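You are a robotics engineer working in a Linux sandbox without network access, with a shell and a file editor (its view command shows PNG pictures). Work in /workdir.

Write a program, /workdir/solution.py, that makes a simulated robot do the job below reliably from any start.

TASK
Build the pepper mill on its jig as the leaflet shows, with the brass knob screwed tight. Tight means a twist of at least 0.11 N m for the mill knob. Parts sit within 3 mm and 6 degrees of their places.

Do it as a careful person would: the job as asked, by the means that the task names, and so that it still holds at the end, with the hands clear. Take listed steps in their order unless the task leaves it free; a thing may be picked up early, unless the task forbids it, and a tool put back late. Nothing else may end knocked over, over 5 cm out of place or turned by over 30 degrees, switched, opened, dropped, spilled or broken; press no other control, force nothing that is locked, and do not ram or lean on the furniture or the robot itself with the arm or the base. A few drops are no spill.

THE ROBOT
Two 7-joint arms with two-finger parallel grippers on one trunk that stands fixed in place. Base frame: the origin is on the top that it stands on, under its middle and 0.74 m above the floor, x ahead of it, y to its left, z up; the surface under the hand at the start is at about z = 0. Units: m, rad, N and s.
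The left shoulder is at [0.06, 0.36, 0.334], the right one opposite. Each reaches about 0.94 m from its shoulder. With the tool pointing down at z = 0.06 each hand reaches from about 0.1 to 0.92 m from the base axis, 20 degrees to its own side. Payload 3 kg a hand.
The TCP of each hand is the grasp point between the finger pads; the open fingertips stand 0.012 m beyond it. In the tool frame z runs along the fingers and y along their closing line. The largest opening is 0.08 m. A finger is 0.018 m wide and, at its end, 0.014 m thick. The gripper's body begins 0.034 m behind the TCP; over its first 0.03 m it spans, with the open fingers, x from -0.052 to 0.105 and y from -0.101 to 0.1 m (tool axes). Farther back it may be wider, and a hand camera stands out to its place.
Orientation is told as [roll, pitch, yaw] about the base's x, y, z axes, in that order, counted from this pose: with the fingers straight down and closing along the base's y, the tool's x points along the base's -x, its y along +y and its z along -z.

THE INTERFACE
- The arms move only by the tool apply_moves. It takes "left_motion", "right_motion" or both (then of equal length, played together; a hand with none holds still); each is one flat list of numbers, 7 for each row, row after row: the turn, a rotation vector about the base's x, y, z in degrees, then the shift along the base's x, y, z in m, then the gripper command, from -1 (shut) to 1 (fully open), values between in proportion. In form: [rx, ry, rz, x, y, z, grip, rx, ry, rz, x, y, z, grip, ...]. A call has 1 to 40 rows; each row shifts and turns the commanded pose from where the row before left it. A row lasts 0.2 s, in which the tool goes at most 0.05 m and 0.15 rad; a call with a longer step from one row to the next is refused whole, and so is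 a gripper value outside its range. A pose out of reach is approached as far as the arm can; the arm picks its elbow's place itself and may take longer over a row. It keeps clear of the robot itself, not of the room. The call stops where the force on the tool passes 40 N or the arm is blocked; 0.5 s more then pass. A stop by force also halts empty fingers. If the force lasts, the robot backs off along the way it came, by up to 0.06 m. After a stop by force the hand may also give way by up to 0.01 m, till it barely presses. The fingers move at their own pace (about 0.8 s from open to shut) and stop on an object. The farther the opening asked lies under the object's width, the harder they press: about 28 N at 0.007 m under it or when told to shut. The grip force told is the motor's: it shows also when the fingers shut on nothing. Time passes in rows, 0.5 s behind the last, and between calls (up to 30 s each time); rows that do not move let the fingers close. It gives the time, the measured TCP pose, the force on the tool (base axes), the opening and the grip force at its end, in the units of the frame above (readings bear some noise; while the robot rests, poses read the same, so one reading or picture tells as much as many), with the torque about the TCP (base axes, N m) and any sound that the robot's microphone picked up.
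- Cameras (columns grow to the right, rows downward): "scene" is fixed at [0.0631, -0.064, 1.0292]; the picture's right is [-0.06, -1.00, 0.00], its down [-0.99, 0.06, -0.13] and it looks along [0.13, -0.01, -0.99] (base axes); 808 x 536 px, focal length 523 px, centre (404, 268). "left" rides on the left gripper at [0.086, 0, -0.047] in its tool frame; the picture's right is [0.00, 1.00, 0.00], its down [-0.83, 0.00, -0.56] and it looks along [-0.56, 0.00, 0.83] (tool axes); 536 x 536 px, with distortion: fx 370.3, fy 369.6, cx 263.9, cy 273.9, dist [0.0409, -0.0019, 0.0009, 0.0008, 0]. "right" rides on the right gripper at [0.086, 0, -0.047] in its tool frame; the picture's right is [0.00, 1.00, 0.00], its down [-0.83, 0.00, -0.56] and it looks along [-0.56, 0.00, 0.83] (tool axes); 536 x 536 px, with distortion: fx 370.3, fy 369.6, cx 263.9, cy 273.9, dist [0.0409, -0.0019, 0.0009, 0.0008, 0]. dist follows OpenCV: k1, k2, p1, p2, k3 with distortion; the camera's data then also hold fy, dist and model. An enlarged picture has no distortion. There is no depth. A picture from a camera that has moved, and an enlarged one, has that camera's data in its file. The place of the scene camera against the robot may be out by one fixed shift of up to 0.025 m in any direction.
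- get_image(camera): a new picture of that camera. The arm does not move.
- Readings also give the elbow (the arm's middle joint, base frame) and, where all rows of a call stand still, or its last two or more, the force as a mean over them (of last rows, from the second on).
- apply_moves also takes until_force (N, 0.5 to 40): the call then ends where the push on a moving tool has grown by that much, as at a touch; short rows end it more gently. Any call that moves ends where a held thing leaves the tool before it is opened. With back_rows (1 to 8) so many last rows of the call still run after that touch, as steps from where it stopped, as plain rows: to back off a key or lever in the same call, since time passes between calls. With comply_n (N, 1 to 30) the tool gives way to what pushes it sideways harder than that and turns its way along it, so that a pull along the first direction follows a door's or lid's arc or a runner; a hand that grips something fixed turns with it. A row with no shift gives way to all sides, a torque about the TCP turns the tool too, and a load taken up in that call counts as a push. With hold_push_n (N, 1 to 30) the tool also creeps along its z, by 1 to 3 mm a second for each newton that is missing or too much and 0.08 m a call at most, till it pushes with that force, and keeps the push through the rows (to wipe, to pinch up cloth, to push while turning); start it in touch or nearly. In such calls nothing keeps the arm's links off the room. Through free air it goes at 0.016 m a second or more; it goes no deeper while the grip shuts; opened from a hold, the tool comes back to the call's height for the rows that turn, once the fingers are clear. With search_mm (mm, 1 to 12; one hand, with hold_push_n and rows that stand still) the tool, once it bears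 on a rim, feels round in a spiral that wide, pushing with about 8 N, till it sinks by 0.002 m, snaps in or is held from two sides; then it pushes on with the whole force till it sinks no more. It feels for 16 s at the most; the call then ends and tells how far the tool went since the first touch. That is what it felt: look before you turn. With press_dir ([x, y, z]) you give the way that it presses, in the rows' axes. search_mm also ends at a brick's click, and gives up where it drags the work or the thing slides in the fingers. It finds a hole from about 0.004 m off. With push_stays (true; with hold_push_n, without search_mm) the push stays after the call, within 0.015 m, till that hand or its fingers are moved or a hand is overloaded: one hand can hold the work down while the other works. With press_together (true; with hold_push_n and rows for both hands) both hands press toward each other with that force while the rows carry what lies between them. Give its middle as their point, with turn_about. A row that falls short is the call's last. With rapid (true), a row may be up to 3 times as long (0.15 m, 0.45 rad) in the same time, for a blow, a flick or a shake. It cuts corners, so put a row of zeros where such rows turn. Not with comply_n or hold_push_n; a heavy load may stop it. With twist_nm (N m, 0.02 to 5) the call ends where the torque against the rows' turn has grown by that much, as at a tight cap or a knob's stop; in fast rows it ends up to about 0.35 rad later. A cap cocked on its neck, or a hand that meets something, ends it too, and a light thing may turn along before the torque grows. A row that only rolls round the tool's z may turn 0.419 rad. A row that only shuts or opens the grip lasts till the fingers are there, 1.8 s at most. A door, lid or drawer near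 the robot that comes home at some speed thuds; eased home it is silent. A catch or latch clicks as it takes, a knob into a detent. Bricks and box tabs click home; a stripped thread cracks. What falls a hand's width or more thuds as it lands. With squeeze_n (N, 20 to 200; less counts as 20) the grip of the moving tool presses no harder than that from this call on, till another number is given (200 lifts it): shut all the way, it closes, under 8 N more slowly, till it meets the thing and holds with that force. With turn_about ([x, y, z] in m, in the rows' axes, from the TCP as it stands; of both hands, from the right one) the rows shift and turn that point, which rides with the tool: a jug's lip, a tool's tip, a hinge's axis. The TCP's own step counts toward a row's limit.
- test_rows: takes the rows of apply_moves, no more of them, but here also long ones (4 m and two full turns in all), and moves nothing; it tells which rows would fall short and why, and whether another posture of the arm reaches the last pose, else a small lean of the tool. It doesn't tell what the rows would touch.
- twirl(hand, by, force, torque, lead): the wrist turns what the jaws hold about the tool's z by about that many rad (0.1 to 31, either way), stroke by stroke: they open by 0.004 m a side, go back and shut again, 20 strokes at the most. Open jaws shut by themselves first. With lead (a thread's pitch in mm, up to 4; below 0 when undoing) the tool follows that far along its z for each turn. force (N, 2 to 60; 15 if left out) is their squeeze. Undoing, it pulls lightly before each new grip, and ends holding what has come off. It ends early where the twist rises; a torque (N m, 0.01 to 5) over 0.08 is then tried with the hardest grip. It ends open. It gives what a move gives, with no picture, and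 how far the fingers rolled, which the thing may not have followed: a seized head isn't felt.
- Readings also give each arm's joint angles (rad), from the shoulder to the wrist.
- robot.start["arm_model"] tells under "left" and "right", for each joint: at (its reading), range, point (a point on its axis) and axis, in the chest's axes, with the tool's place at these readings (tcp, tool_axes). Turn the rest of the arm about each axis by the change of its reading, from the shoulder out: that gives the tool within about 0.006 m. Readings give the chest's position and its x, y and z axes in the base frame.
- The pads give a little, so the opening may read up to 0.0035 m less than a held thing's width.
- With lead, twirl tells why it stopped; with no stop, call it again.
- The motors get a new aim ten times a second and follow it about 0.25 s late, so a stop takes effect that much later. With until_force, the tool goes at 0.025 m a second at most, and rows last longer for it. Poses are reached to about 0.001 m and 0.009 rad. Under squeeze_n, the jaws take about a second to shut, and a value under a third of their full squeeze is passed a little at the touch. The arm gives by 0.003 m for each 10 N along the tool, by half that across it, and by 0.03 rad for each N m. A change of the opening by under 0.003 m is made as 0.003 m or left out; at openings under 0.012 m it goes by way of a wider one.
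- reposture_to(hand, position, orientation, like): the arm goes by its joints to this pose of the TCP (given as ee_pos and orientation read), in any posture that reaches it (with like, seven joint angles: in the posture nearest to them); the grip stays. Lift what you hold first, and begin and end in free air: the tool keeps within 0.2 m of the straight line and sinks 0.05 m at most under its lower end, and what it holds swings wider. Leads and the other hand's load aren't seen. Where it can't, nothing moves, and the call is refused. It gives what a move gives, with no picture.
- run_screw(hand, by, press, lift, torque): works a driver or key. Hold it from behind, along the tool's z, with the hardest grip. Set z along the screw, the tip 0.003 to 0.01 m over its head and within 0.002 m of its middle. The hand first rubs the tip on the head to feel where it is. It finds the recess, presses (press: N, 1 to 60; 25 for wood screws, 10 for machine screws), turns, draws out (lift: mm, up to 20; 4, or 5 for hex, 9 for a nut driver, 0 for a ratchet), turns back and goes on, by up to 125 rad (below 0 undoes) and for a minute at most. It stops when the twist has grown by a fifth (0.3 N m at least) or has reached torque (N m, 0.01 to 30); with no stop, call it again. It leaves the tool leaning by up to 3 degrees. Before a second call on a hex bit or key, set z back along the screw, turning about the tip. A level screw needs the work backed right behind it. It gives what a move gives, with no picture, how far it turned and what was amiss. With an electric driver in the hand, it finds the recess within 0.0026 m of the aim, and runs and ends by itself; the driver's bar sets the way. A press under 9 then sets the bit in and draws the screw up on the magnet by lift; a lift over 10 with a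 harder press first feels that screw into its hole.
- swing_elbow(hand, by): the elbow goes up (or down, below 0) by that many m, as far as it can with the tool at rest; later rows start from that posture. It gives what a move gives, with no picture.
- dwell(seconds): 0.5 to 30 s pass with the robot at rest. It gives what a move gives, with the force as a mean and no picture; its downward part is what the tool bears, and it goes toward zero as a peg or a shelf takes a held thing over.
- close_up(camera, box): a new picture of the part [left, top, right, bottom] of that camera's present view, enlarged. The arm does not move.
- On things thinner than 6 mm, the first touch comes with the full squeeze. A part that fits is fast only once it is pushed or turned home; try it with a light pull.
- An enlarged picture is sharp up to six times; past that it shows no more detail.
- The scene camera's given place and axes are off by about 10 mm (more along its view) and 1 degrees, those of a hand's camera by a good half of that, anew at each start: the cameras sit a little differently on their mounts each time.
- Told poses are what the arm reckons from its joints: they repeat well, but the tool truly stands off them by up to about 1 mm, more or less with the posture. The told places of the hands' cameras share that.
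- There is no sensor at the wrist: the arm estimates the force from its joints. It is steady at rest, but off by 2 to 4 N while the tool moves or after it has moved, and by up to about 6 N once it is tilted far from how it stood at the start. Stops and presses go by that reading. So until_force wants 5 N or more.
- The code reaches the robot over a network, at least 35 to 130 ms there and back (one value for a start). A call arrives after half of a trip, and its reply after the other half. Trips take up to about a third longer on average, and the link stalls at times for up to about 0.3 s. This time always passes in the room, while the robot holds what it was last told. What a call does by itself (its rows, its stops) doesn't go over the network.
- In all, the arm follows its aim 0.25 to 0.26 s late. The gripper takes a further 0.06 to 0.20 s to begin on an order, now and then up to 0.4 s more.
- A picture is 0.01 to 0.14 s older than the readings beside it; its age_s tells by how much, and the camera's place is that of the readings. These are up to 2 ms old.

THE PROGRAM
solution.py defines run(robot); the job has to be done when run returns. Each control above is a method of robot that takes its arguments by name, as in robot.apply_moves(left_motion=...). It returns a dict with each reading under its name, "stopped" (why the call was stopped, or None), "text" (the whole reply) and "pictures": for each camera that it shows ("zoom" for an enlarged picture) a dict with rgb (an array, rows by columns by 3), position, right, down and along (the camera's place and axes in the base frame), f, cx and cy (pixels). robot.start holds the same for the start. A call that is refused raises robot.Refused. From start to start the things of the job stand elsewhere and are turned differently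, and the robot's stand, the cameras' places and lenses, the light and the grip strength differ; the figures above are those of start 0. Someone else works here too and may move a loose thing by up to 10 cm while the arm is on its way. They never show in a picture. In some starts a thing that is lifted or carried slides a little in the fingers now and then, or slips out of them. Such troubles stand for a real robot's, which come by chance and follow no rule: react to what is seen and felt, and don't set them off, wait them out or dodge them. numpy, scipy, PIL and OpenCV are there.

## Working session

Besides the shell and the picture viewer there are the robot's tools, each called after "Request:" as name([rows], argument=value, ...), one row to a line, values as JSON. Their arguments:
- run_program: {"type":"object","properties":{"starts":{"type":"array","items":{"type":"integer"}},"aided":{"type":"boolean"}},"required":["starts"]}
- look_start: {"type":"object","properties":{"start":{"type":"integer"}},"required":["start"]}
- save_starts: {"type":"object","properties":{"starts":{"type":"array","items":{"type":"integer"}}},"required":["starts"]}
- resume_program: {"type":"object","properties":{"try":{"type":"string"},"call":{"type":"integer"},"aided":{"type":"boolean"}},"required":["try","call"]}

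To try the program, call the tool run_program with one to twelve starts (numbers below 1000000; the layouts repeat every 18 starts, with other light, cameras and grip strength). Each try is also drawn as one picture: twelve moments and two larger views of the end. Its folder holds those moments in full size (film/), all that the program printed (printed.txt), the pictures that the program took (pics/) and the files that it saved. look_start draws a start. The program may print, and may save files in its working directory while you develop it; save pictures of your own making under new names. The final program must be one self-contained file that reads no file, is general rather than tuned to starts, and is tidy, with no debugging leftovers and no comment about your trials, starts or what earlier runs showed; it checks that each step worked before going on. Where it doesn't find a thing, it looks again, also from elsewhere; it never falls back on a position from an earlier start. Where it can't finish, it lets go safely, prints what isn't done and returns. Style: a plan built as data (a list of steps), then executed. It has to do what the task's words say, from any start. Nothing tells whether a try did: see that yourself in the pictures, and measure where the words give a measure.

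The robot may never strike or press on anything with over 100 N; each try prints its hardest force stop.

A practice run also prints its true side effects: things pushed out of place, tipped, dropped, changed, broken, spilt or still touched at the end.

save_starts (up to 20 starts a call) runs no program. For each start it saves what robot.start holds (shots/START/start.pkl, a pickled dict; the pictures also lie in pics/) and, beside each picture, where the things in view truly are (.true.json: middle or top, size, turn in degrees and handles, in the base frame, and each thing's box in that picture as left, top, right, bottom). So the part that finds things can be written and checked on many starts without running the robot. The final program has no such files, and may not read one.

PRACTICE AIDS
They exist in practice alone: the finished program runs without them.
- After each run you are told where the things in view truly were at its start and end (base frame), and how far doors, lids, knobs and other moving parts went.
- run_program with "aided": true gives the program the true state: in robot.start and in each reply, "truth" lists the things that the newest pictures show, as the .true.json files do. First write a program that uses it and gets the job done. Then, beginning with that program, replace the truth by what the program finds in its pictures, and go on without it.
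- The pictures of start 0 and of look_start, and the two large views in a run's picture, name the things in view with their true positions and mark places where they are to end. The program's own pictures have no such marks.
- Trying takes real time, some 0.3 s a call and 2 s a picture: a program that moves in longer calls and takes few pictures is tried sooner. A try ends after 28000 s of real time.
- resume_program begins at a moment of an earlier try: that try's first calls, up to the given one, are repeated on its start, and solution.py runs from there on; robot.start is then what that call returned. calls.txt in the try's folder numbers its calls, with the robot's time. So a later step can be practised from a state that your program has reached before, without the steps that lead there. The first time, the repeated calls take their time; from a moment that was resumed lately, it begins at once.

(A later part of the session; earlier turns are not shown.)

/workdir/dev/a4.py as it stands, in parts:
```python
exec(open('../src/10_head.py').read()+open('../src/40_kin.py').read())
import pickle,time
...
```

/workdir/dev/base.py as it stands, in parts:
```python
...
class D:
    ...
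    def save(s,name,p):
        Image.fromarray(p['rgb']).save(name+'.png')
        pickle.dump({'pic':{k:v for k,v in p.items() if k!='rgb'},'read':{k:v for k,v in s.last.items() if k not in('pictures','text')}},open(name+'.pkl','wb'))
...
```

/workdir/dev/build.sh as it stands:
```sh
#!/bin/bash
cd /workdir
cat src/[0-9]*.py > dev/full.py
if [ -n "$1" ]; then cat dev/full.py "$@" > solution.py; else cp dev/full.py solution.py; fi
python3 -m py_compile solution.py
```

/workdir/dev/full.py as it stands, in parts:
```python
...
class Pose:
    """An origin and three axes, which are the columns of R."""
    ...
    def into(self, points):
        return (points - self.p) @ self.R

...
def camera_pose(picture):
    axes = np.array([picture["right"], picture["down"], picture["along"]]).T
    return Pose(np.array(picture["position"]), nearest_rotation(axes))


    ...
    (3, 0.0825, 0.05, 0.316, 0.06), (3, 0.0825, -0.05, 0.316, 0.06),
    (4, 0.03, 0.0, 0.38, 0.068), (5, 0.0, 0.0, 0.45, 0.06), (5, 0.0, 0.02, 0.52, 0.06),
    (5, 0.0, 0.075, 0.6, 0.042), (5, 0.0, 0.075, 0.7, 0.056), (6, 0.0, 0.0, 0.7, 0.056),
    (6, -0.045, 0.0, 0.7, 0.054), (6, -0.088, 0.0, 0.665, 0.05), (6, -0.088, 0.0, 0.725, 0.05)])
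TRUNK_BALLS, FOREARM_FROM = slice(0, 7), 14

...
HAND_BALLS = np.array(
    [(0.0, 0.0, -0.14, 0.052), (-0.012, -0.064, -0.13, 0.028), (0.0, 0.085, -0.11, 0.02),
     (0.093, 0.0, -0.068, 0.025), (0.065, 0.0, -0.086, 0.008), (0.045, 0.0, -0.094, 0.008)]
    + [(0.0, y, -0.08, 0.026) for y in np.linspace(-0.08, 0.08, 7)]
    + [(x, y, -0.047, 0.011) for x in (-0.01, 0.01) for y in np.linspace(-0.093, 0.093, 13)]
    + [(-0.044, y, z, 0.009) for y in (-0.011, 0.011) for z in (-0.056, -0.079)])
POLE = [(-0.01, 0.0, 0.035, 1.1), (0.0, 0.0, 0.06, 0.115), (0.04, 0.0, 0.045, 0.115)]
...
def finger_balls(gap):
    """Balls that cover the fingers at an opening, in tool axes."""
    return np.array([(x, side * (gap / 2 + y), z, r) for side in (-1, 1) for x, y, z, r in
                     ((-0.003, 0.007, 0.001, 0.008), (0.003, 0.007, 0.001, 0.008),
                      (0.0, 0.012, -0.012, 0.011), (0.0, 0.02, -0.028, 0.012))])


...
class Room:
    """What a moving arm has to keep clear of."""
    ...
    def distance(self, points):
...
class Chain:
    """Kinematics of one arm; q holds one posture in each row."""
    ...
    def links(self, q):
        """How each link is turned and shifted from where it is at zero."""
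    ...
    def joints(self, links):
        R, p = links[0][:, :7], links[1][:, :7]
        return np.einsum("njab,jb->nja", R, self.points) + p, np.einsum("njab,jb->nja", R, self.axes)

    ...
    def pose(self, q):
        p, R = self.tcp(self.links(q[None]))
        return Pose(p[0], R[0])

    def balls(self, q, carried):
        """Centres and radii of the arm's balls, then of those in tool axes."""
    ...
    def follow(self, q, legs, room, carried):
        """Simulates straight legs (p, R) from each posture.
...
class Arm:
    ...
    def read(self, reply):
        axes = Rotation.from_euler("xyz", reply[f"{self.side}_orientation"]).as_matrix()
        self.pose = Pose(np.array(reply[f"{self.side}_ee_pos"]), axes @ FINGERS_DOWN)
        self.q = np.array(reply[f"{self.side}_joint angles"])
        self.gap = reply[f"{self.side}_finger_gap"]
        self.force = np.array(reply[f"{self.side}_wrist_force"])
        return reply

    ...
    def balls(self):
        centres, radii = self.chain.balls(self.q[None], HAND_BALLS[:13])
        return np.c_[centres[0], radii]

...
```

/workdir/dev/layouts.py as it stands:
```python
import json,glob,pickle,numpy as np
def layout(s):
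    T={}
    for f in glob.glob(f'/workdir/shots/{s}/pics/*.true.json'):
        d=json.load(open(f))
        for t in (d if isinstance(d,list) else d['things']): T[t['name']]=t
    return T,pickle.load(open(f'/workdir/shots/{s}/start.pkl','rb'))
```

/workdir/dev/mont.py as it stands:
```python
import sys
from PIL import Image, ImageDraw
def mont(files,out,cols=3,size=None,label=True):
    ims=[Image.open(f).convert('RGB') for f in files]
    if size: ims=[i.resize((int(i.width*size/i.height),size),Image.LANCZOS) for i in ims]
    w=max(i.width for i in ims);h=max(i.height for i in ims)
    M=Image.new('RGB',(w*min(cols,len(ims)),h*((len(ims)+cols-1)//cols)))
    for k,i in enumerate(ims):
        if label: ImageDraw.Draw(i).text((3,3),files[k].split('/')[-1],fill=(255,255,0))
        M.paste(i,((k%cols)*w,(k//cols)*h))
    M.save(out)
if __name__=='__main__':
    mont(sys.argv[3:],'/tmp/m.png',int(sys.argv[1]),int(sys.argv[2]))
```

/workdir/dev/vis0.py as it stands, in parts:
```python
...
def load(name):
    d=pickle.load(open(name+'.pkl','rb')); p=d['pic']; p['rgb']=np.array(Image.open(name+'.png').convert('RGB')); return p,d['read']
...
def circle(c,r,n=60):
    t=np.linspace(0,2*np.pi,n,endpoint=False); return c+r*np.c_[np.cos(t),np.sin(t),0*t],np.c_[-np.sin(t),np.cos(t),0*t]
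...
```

```bash
cd /workdir; for s in 1 3 11; do echo "#### $s"; grep -v -E "^shaft|cal " runs/010_start$s/printed.txt | sed 's/the force on the tool changed by as much as was asked; the commanded pose now lies on the row.s line, as far along as the tool got/TOUCH/' | cut -c1-170 | head -$([ $s = 11 ] && echo 24 || echo 52); done
```

```text
#### 1
== mill shaft t=60 call 48
left cost 0.01 lean 0 yaw -90->-90 least 0.061
gripped True 0.006 [ 0.     -0.0002 -0.0001]
held off [ 0.0005  0.0007 -0.    ] 0 -90.0 True
lowered True bottom z 0.015600000000000003 seat 0.016 force [-0.7  1.1  5.6] xy [0.0007 0.0001]
seat [ 0. -0.] [0.016, 0.177] 0 -90.0 True
== grinding cone t=91 call 72
left cost 0.63 lean 42 yaw -75->-65 least 0.015
   [80] STOP stopped in row 18 (left hand): TOUCH [1.4, 2.5, 2.8] [2.5, 1.1, 0.6]
gripped False 0.0227 [ 0.     -0.0008  0.0007]
held off [-0.0004  0.0002 -0.0008] 0 -91.0 True
lowered True bottom z 0.0749 seat 0.03 force [3.3 2.5 1.6] xy [ 0.0005 -0.001 ]
seat [ 0. -0.] [0.03, 0.048] 0 -91.0 True
== grinding ring t=130 call 96
left cost 0.71 lean 42 yaw 60->60 least 0.012
gripped True 0.0372 [-0.0005  0.      0.0001]
held off [0.0009 0.0002 0.0003] 0 39.0 True
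lowered True bottom z 0.0706 seat 0.03 force [ 0.5 -0.9  2.5] xy [-0.0001 -0.0006]
seat [ 0.    -0.001] [0.03, 0.048] 0 42.0 True
== spring t=168 call 120
left cost 0.00 lean 42 yaw -30->-30 least 0.023
gripped True 0.0123 [ 0.0001 -0.0007  0.0006]
held off [-0.0008 -0.0003 -0.0001] 0 85.0 True
lowered True bottom z 0.07100000000000001 seat 0.048 force [3.  1.8 3. ] xy [ 0.0005 -0.0002]
seat [ 0. -0.] [0.048, 0.062] 0 85.0 True
== guide bush t=205 call 144
left cost 0.35 lean 42 yaw 165->165 least 0.036
gripped True 0.0244 [ 0.0002 -0.0004  0.0009]
held off [-0.0005 -0.0007 -0.0008] 0 -44.0 True
lowered True bottom z 0.0713 seat 0.062 force [-1.8  0.3  3.5] xy [ 0.0007 -0.0007]
seat [ 0.001 -0.001] [0.062, 0.071] 0 -44.0 True
== mill foot t=244 call 168
left cost 0.00 lean 42 yaw -30->-30 least 0.032
gripped True 0.0504 [ 0.0009 -0.0008  0.0024]
held off [-0.0009 -0.0001 -0.0018] 0 -50.0 True
lowered True bottom z 0.0426 seat 0.012 force [1.9 0.9 2. ] xy [0.0004 0.0001]
seat [ 0. -0.] [0.012, 0.072] 0 -50.0 True
== mill body t=285 call 193
left cost 0.00 lean 42 yaw -90->-90 least 0.023
   [201] STOP stopped in row 18 (left hand): TOUCH [1.4, 1.5, 2.0] [1.0, -1.8, 1.6]
gripped False 0.0429 [ 0.0002 -0.0011  0.0023]
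held off [-0.0004  0.0011 -0.0019] 0 67.0 True
   [211] STOP stopped in row 40 (left hand): TOUCH [0.4, 1.9, 4.6] [1.1, -2.6, 0.6]
lowered False bottom z 0.0663 seat 0.064 force [0.4 1.9 4.6] xy [0.0002 0.0001]
seat [0.    0.001] [0.064, 0.124] 0 67.0 True
== mill head t=322 call 217
left cost 0.02 lean 0 yaw -45->-45 least 0.021
gripped True 0.0532 [0.     0.0002 0.0014]
held off [ 0.0003 -0.0001 -0.0012] 0 178.0 True
   [235] STOP stopped in row 24 (left hand): TOUCH [-0.4, 0.5, 2.1] [1.4, -1.9, -0.1]
lowered False bottom z 0.1182 seat 0.117 force [-0.4  0.5  2.1] xy [-0.0003 -0.0003]
seat [ 0. -0.] [0.117, 0.156] 0 178.0 True
#### 3
== mill shaft t=60 call 48
left cost 0.00 lean 0 yaw -90->-90 least 0.110
gripped True 0.0061 [ 0.0005 -0.0004  0.0001]
held off [-0.0001  0.      0.0003] 0 -90.0 True
lowered True bottom z 0.015899999999999997 seat 0.016 force [ 0.3 -1.6  6.6] xy [ 0.0003 -0.0006]
seat [ 0. -0.] [0.016, 0.177] 0 -90.0 True
== grinding cone t=90 call 72
left cost 0.05 lean 42 yaw 0->28 least 0.029
gripped True 0.0223 [ 0.0002 -0.0004  0.0005]
held off [-0.0003  0.0002 -0.0015] 1 177.0 True
lowered True bottom z 0.0703 seat 0.03 force [ 0.6 -0.7  4.9] xy [-0.0005  0.0001]
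seat [ 0. -0.] [0.03, 0.048] 0 -178.0 True
== grinding ring t=126 call 96
left cost 0.50 lean 42 yaw 150->150 least 0.029
gripped True 0.0371 [-0.0002  0.0002  0.0002]
held off [0.001  0.0002 0.0004] 0 157.0 True
lowered True bottom z 0.07050000000000001 seat 0.03 force [ 0.3 -0.1  2.4] xy [-0.0007 -0.0003]
seat [0.    0.001] [0.03, 0.048] 0 149.0 True
== spring t=165 call 120
left cost 0.02 lean 42 yaw 75->75 least 0.021
gripped True 0.0122 [ 0.0005 -0.0006  0.0007]
held off [ 0.0002  0.0005 -0.0006] 0 -174.0 True
lowered True bottom z 0.07050000000000001 seat 0.048 force [0.1 0.4 3.3] xy [ 0.0008 -0.0001]
seat [ 0.001 -0.   ] [0.048, 0.062] 0 -175.0 True
== guide bush t=204 call 144
left cost 0.64 lean 42 yaw 45->45 least 0.039
gripped True 0.0248 [ 0.0007 -0.0002  0.0008]
held off [-0.0002  0.0006 -0.0013] 0 -39.0 True
lowered True bottom z 0.0707 seat 0.062 force [0.7 0.6 4.8] xy [0.0001 0.0005]
seat [0.    0.001] [0.062, 0.071] 0 -38.0 True
== mill foot t=241 call 168
left cost 0.00 lean 42 yaw 60->60 least 0.028
gripped True 0.0504 [0.0003 0.0004 0.0025]
held off [ 0.0003  0.0005 -0.0022] 1 -69.0 True
   [188] STOP stopped in row 8 (left hand): TOUCH [-1.3, -0.8, 1.9] [0.4, -1.3, 1.0]
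lowered False bottom z 0.048 seat 0.012 force [-1.3 -0.8  1.9] xy [ 0.0004 -0.0002]
seat [ 0. -0.] [0.012, 0.072] 0 -66.0 True
== mill body t=280 call 194
left cost 0.00 lean 42 yaw -135->-135 least 0.031
   [202] STOP stopped in row 18 (left hand): the force on the tool passed its limit at 40 N (the readings are from after the stop); the commanded pose is now the measured
gripped False 0.0428 [ 0.0002 -0.0006  0.0028]
held off [ 0.0006  0.0013 -0.0035] 0 -142.0 True
   [212] STOP stopped in row 40 (left hand): TOUCH [0.5, -2.1, 2.0] [0.8, -1.0, 1.6]
lowered False bottom z 0.0668 seat 0.064 force [ 0.5 -2.1  2. ] xy [ 0.0001 -0.0005]
seat [ 0.    -0.001] [0.064, 0.124] 0 -142.0 True
== mill head t=320 call 218
left cost 1.11 lean 0 yaw -165->-165 least 0.005
gripped True 0.0526 [ 0.0003 -0.0003  0.    ]
held off [-0.0011 -0.0005 -0.0066] 1 -18.0 True
   [236] STOP stopped in row 22 (left hand): TOUCH [-1.3, -0.2, 4.2] [0.5, -0.9, 0.9]
lowered False bottom z 0.1243 seat 0.117 force [-1.3 -0.2  4.2] xy [-0.0002 -0.001 ]
seat [ 0.    -0.001] [0.117, 0.156] 0 -17.0 True
#### 11
== mill shaft t=61 call 48
left cost 0.01 lean 0 yaw -90->-90 least 0.100
gripped True 0.006 [ 0.0003 -0.0004  0.0005]
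held off [ 0.0001  0.0004 -0.0008] 0 -90.0 True
lowered True bottom z 0.01679999999999998 seat 0.016 force [-1.1  0.2  4.2] xy [0.0013 0.0002]
seat [ 0. -0.] [0.016, 0.177] 0 -90.0 True
== grinding cone t=94 call 73
left cost 0.02 lean 42 yaw 60->51 least 0.039
gripped True 0.0228 [ 0.0003 -0.0002  0.0009]
held off [-0.0006 -0.0003 -0.0002] 0 179.0 True
lowered True bottom z 0.0703 seat 0.03 force [ 1.4 -3.2  2.5] xy [-0.0002  0.0001]
seat [ 0. -0.] [0.03, 0.048] 0 -178.0 True
== grinding ring t=133 call 97
left cost 0.22 lean 42 yaw -165->-165 least 0.038
gripped True 0.0372 [ 0.0003 -0.0005  0.0005]
held off [-0.0022  0.     -0.0023] 1 -128.0 True
lowered True bottom z 0.0702 seat 0.03 force [0.5 1.9 1. ] xy [-0.0005  0.0004]
seat [-0.001 -0.   ] [0.03, 0.048] 0 -130.0 True
== spring t=173 call 121
left cost 0.00 lean 42 yaw -30->-30 least 0.039
gripped True 0.0122 [ 0.0009 -0.0003  0.0006]
held off [-0.0002  0.0001 -0.0005] 0 -140.0 True
lowered True bottom z 0.0712 seat 0.048 force [ 1.1 -1.3  0.6] xy [ 0. -0.]
seat [0.    0.001] [0.048, 0.062] 0 -140.0 True
```

View /workdir/runs/010_start3/film.png

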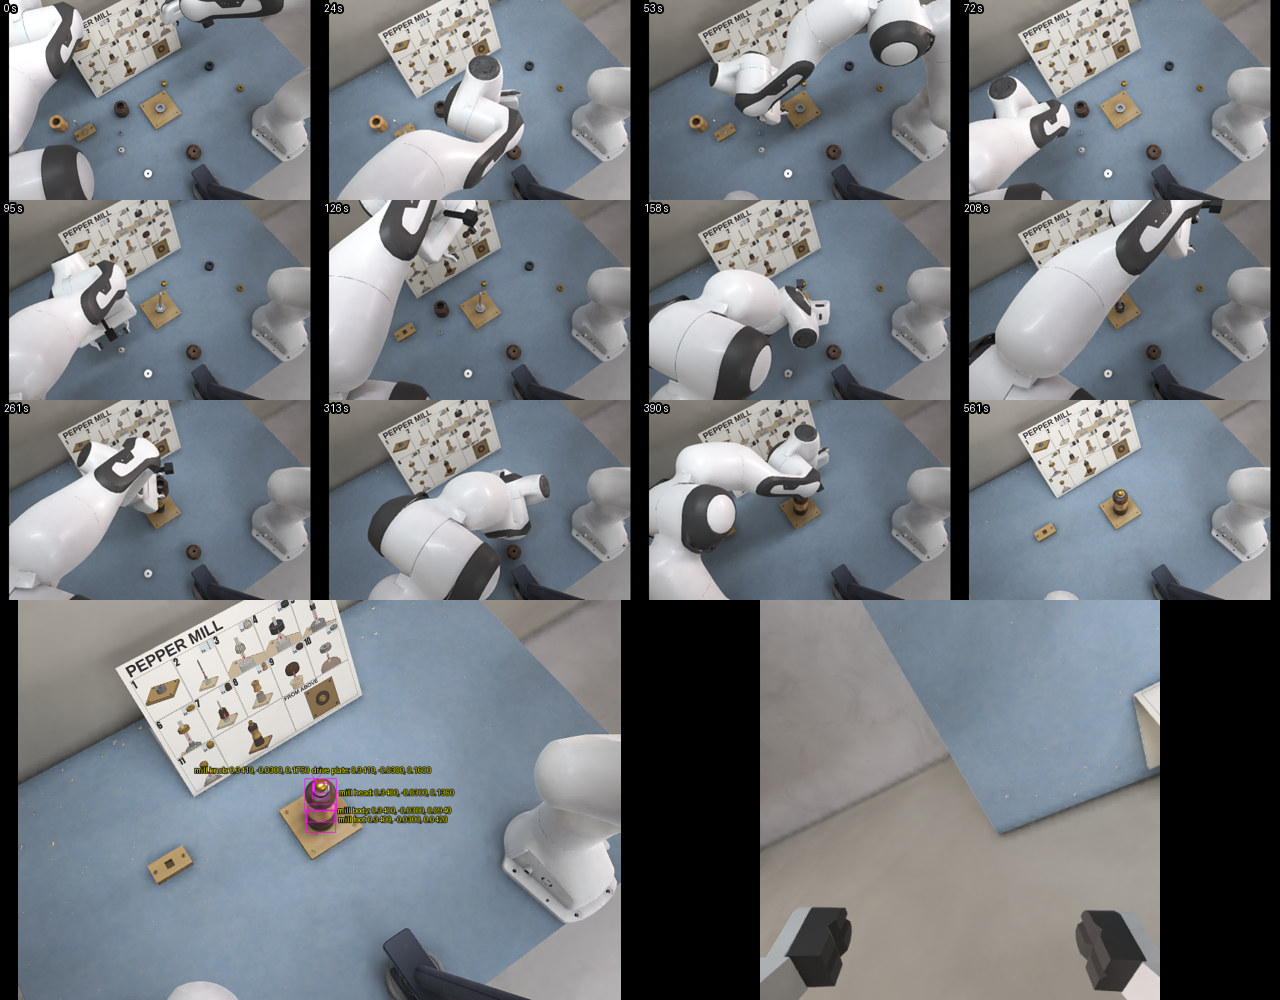

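```bash
cd /workdir/dev; ls ../runs/010_start3/*hover-mill-knob* ../runs/010_start11/film; cat > /tmp/t.py <<'E'
import sys; sys.path.insert(0,'/workdir/dev')
from full import *
from layouts import layout
import pickle,glob
np.set_printoptions(precision=3,suppress=True,linewidth=200)
T,st=layout(3); C=Chain(st['arm_model']['left'],Pose(np.array([0,0,.334])))
d=pickle.load(open(glob.glob('/workdir/runs/010_start3/*hover-mill-knob.pkl')[0],'rb')); q=d['q']; print(q,d['ee'][0],C.pose(q).p)
d0=pickle.load(open(glob.glob('/workdir/runs/010_start3/*top-mill-knob.pkl')[0],'rb')); print(d0['q'])
room=Room(POLE+[(.34,-.03,.005,.177),(.34,-.03,.03,.1635)],[],Pose(np.array([.5245,-.053,0])),np.array([[0,-2,0,.1]]))
P=C.pose(q); q2,l,s=C.follow(q[None],[(P.p[None]-[0,0,.058],P.R[None])],room,finger_balls(.036)); print(q2,l)
c,r=C.balls(q2,HAND_BALLS); g=room.distance(c)[0]-r
for i in np.argsort(g)[:6]: print(i,c[0,i],r[i],g[i])
print(C.joints(C.links(q2))[0][0])
E
python3 /tmp/t.py; cd ..; python3 dev/mont.py 2 500 $(ls runs/010_start3/film/* | sed -n 11p) $(ls runs/010_start11/film/* | sed -n 12p)
```

```text
../runs/010_start3/v0272_hover-mill-knob.pkl
../runs/010_start3/v0272_hover-mill-knob.png

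../runs/010_start11/film:
00_0s.png
01_19s.png
02_40s.png
03_56s.png
04_74s.png
05_99s.png
06_116s.png
07_149s.png
08_177s.png
09_215s.png
10_271s.png
11_310s.png
[ 0.15   0.712  0.764  2.012 -0.759  0.728  1.389] [ 0.425 -0.104  0.078] [ 0.426 -0.104  0.079]
[-0.222  0.227  1.243  1.679 -0.218  1.389  1.054]
[[ 0.225  0.826  0.664  1.966 -0.851  0.656  1.443]] [0.015]
23 [ 0.333 -0.104  0.088] 0.025 0.01890334491787806
16 [ 0.414 -0.017  0.228] 0.056 0.02311997164730912
32 [ 0.426 -0.024  0.101] 0.026 0.030248373743076897
20 [ 0.425 -0.104  0.161] 0.052 0.03130237390537479
17 [ 0.42  -0.062  0.228] 0.054 0.03149893649991948
31 [ 0.426 -0.051  0.101] 0.026 0.03238088250865391
[[ 0.06   0.36   0.334]
 [ 0.06   0.36   0.334]
 [ 0.286  0.308  0.548]
 [ 0.318  0.249  0.501]
 [ 0.414 -0.017  0.228]
 [ 0.414 -0.017  0.228]
 [ 0.426 -0.104  0.121]]
```

View /tmp/m.png

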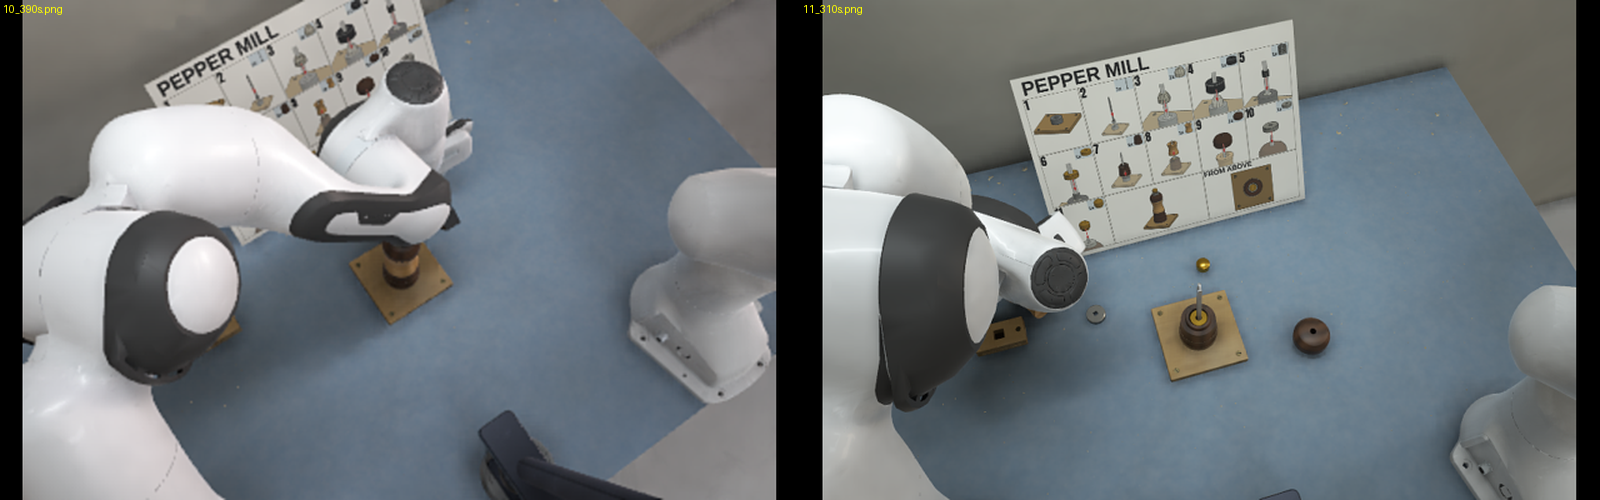

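```bash
cd /workdir/dev; cat >> /tmp/t.py <<'E'
import cv2
from PIL import Image
im=np.array(Image.open('/workdir/runs/010_start3/film/10_390s.png').convert('RGB')); p=st['pictures']['scene']; print(im.shape,p['rgb'].shape,p['f'],p['cx'],p['cy'])
cam=camera_pose(p); k=im.shape[0]/p['rgb'].shape[0]; ox=(im.shape[1]-k*p['rgb'].shape[1])/2
outs=[]
for flip in(1,-1):
    import full
    B=full.ARM_BALLS; B[13:16,2]*=flip
    c,r=C.balls(q[None],HAND_BALLS[:4]); o=im.copy()
    for ci,ri in zip(c[0],r):
        x=cam.into(ci); u=(np.array([p['cx'],p['cy']])+p['f']*x[:2]/x[2])*k+[ox,0]; cv2.circle(o,tuple(int(v) for v in u),int(p['f']*k*ri/x[2]),(255,0,0),1)
    outs.append(o)
Image.fromarray(np.hstack(outs)).save('/tmp/m.png')
E
python3 /tmp/t.py | tail -1
```

```text
(400, 640, 3) (536, 808, 3) 736.3 404.0 268.0
```

View /tmp/m.png

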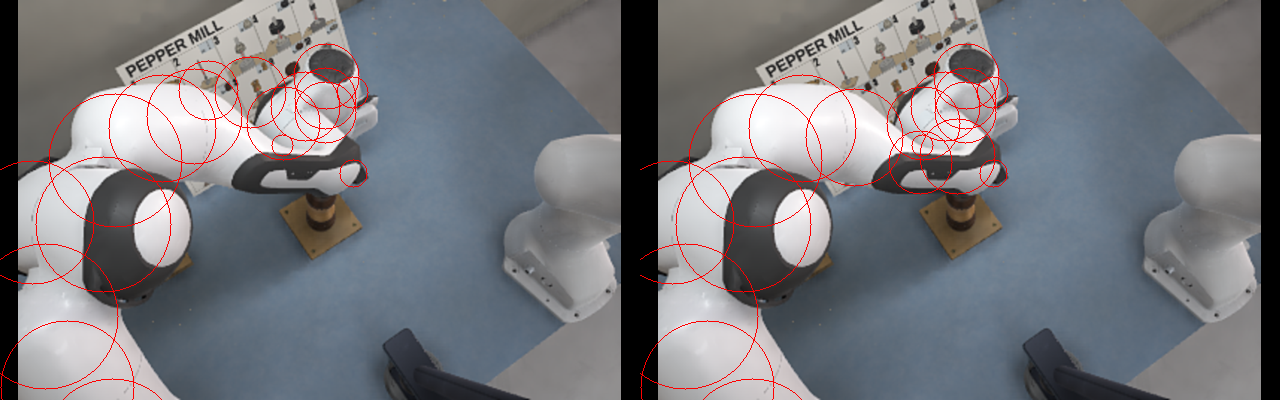

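```bash
cd /workdir; python3 - <<'E'
s=open('src/40_kin.py').read()
old=s[s.index("    (4, 0.03, 0.0, 0.38"):s.index("TRUNK_BALLS, FOREARM_FROM")]
new='''    (4, 0.03, 0.0, 0.38, 0.068), (5, 0.0, 0.0, 0.45, 0.06), (5, 0.0, -0.025, 0.52, 0.058),
    (5, 0.0, -0.075, 0.575, 0.042), (5, 0.0, -0.088, 0.635, 0.042), (5, 0.0, -0.08, 0.7, 0.058),
    (6, 0.0, 0.0, 0.7, 0.058), (6, -0.045, 0.0, 0.7, 0.054), (6, -0.088, 0.0, 0.665, 0.05),
    (6, -0.088, 0.0, 0.725, 0.05)])
'''
open('src/40_kin.py','w').write(s.replace(old,new))
E
dev/build.sh; cat > /tmp/t.py <<'E'
import sys; sys.path.insert(0,'/workdir/dev')
from full import *
from layouts import layout
import pickle,glob
from PIL import Image
T,st=layout(10); C=Chain(st['arm_model']['right'],Pose(np.array([0,0,.334])))
outs=[]
for n in('hand0','hand1','hand2'):
    d=pickle.load(open(f'/workdir/runs/008_start10/{n}.pkl','rb')); p=d['pic']; o=np.array(Image.open(f'/workdir/runs/008_start10/{n}.png').convert('RGB')); cam=camera_pose(p)
    c,r=C.balls(np.array([d['read']['right_joint angles']]),np.vstack([HAND_BALLS[:13],HAND_BALLS[-4:]]))
    for ci,ri in zip(c[0],r):
        x=cam.into(ci); u=(np.array([p['cx'],p['cy']])+p['f']*x[:2]/x[2]); cv2.circle(o,tuple(int(v) for v in u),int(p['f']*ri/x[2]),(255,0,0),1)
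    outs.append(o)
Image.fromarray(np.hstack(outs)).save('/tmp/m.png')
E
python3 /tmp/t.py
```

```text
(no output)
```

View /tmp/m.png

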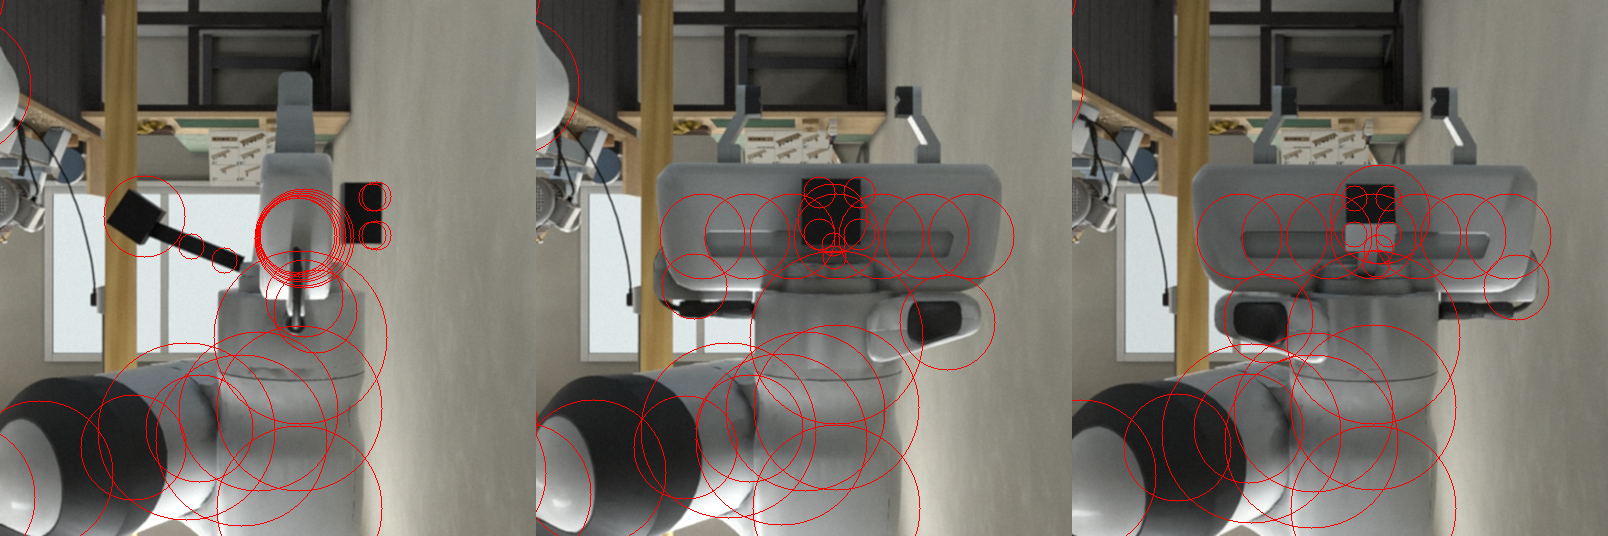

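```bash
cd /workdir/runs/010_start1; python3 ../../dev/mont.py 10 190 *_hover-*.png *_held-*.png *_socket.png *_tip-*.png *_seat0-*.png *_seat1-*.png
```

```text
(no output)
```

View /tmp/m.png

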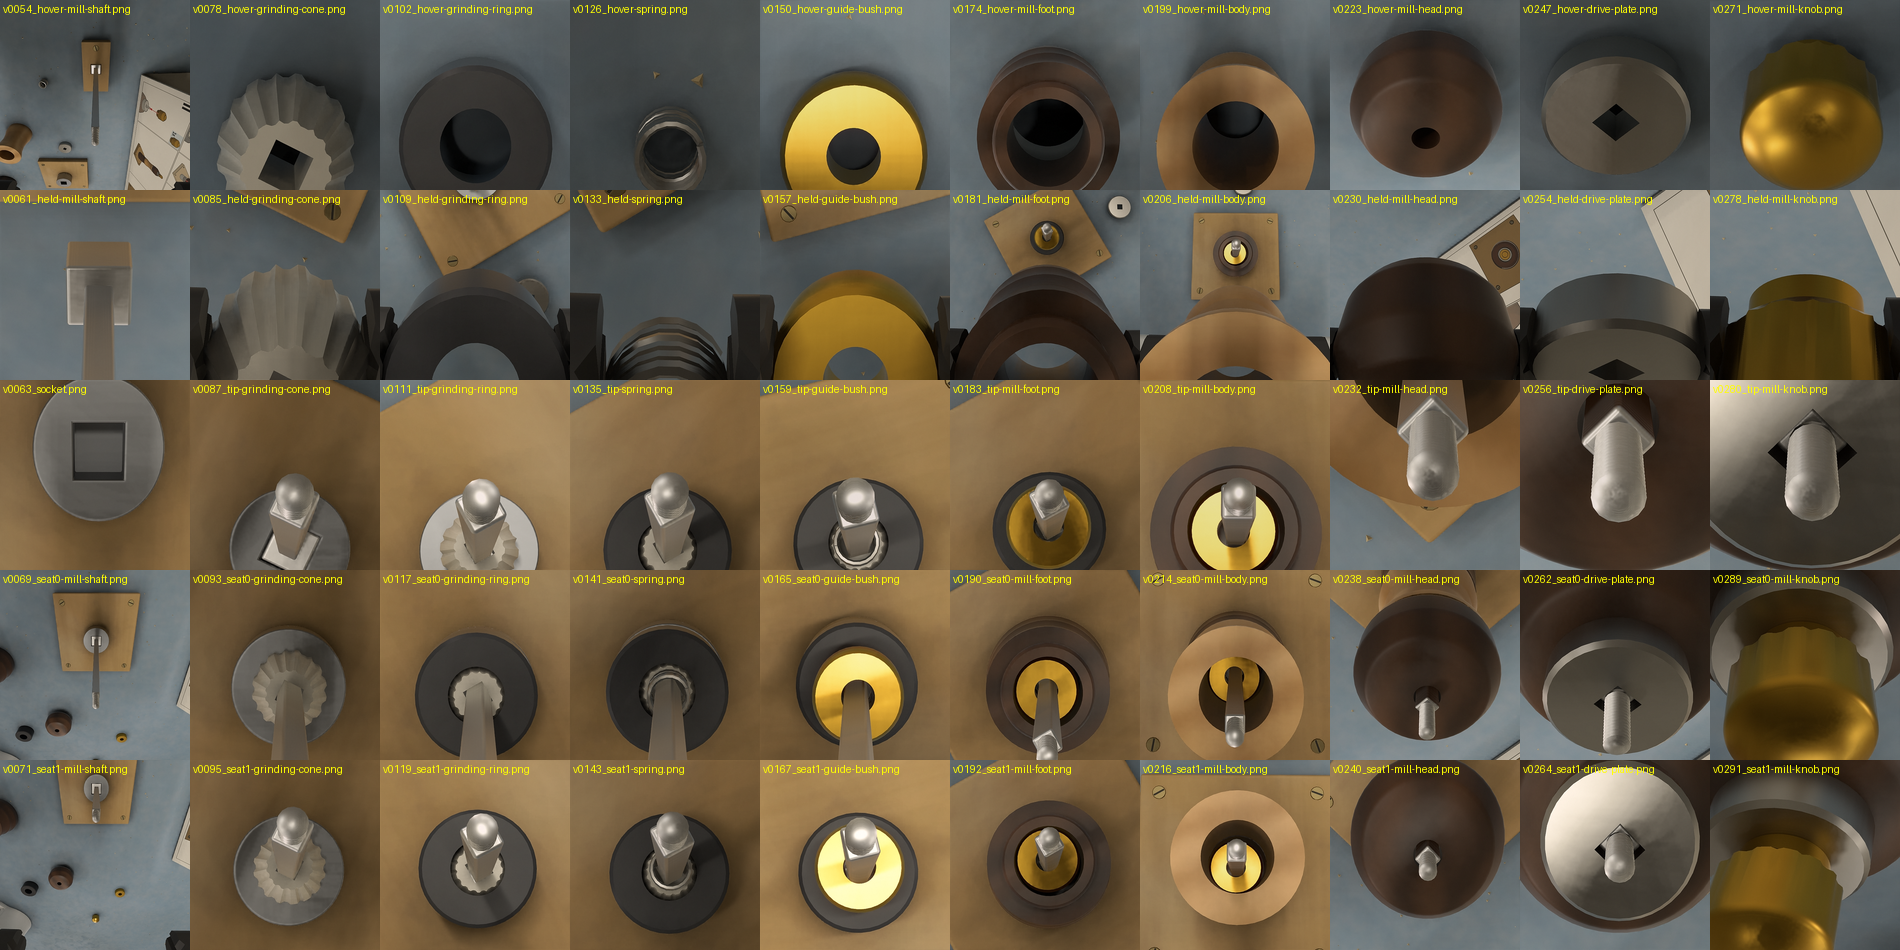

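```bash
cd /workdir/runs; python3 ../dev/mont.py 11 170 010_start1/*_far-*.png 010_start3/*_far-*.png 010_start11/*_far-*.png; cp /tmp/m.png /tmp/m1.png; python3 ../dev/mont.py 6 310 010_start{1,3,11}/*_survey.png 010_start1/*_top-{gr,sp,gu,mill-f,mill-k}*.png 010_start1/*_lookfull-{grinding-c,mill-b,dr}*.png 010_start3/*_lookfull-{grinding-c,mill-k,dr}*.png
```

```text
(no output)
```

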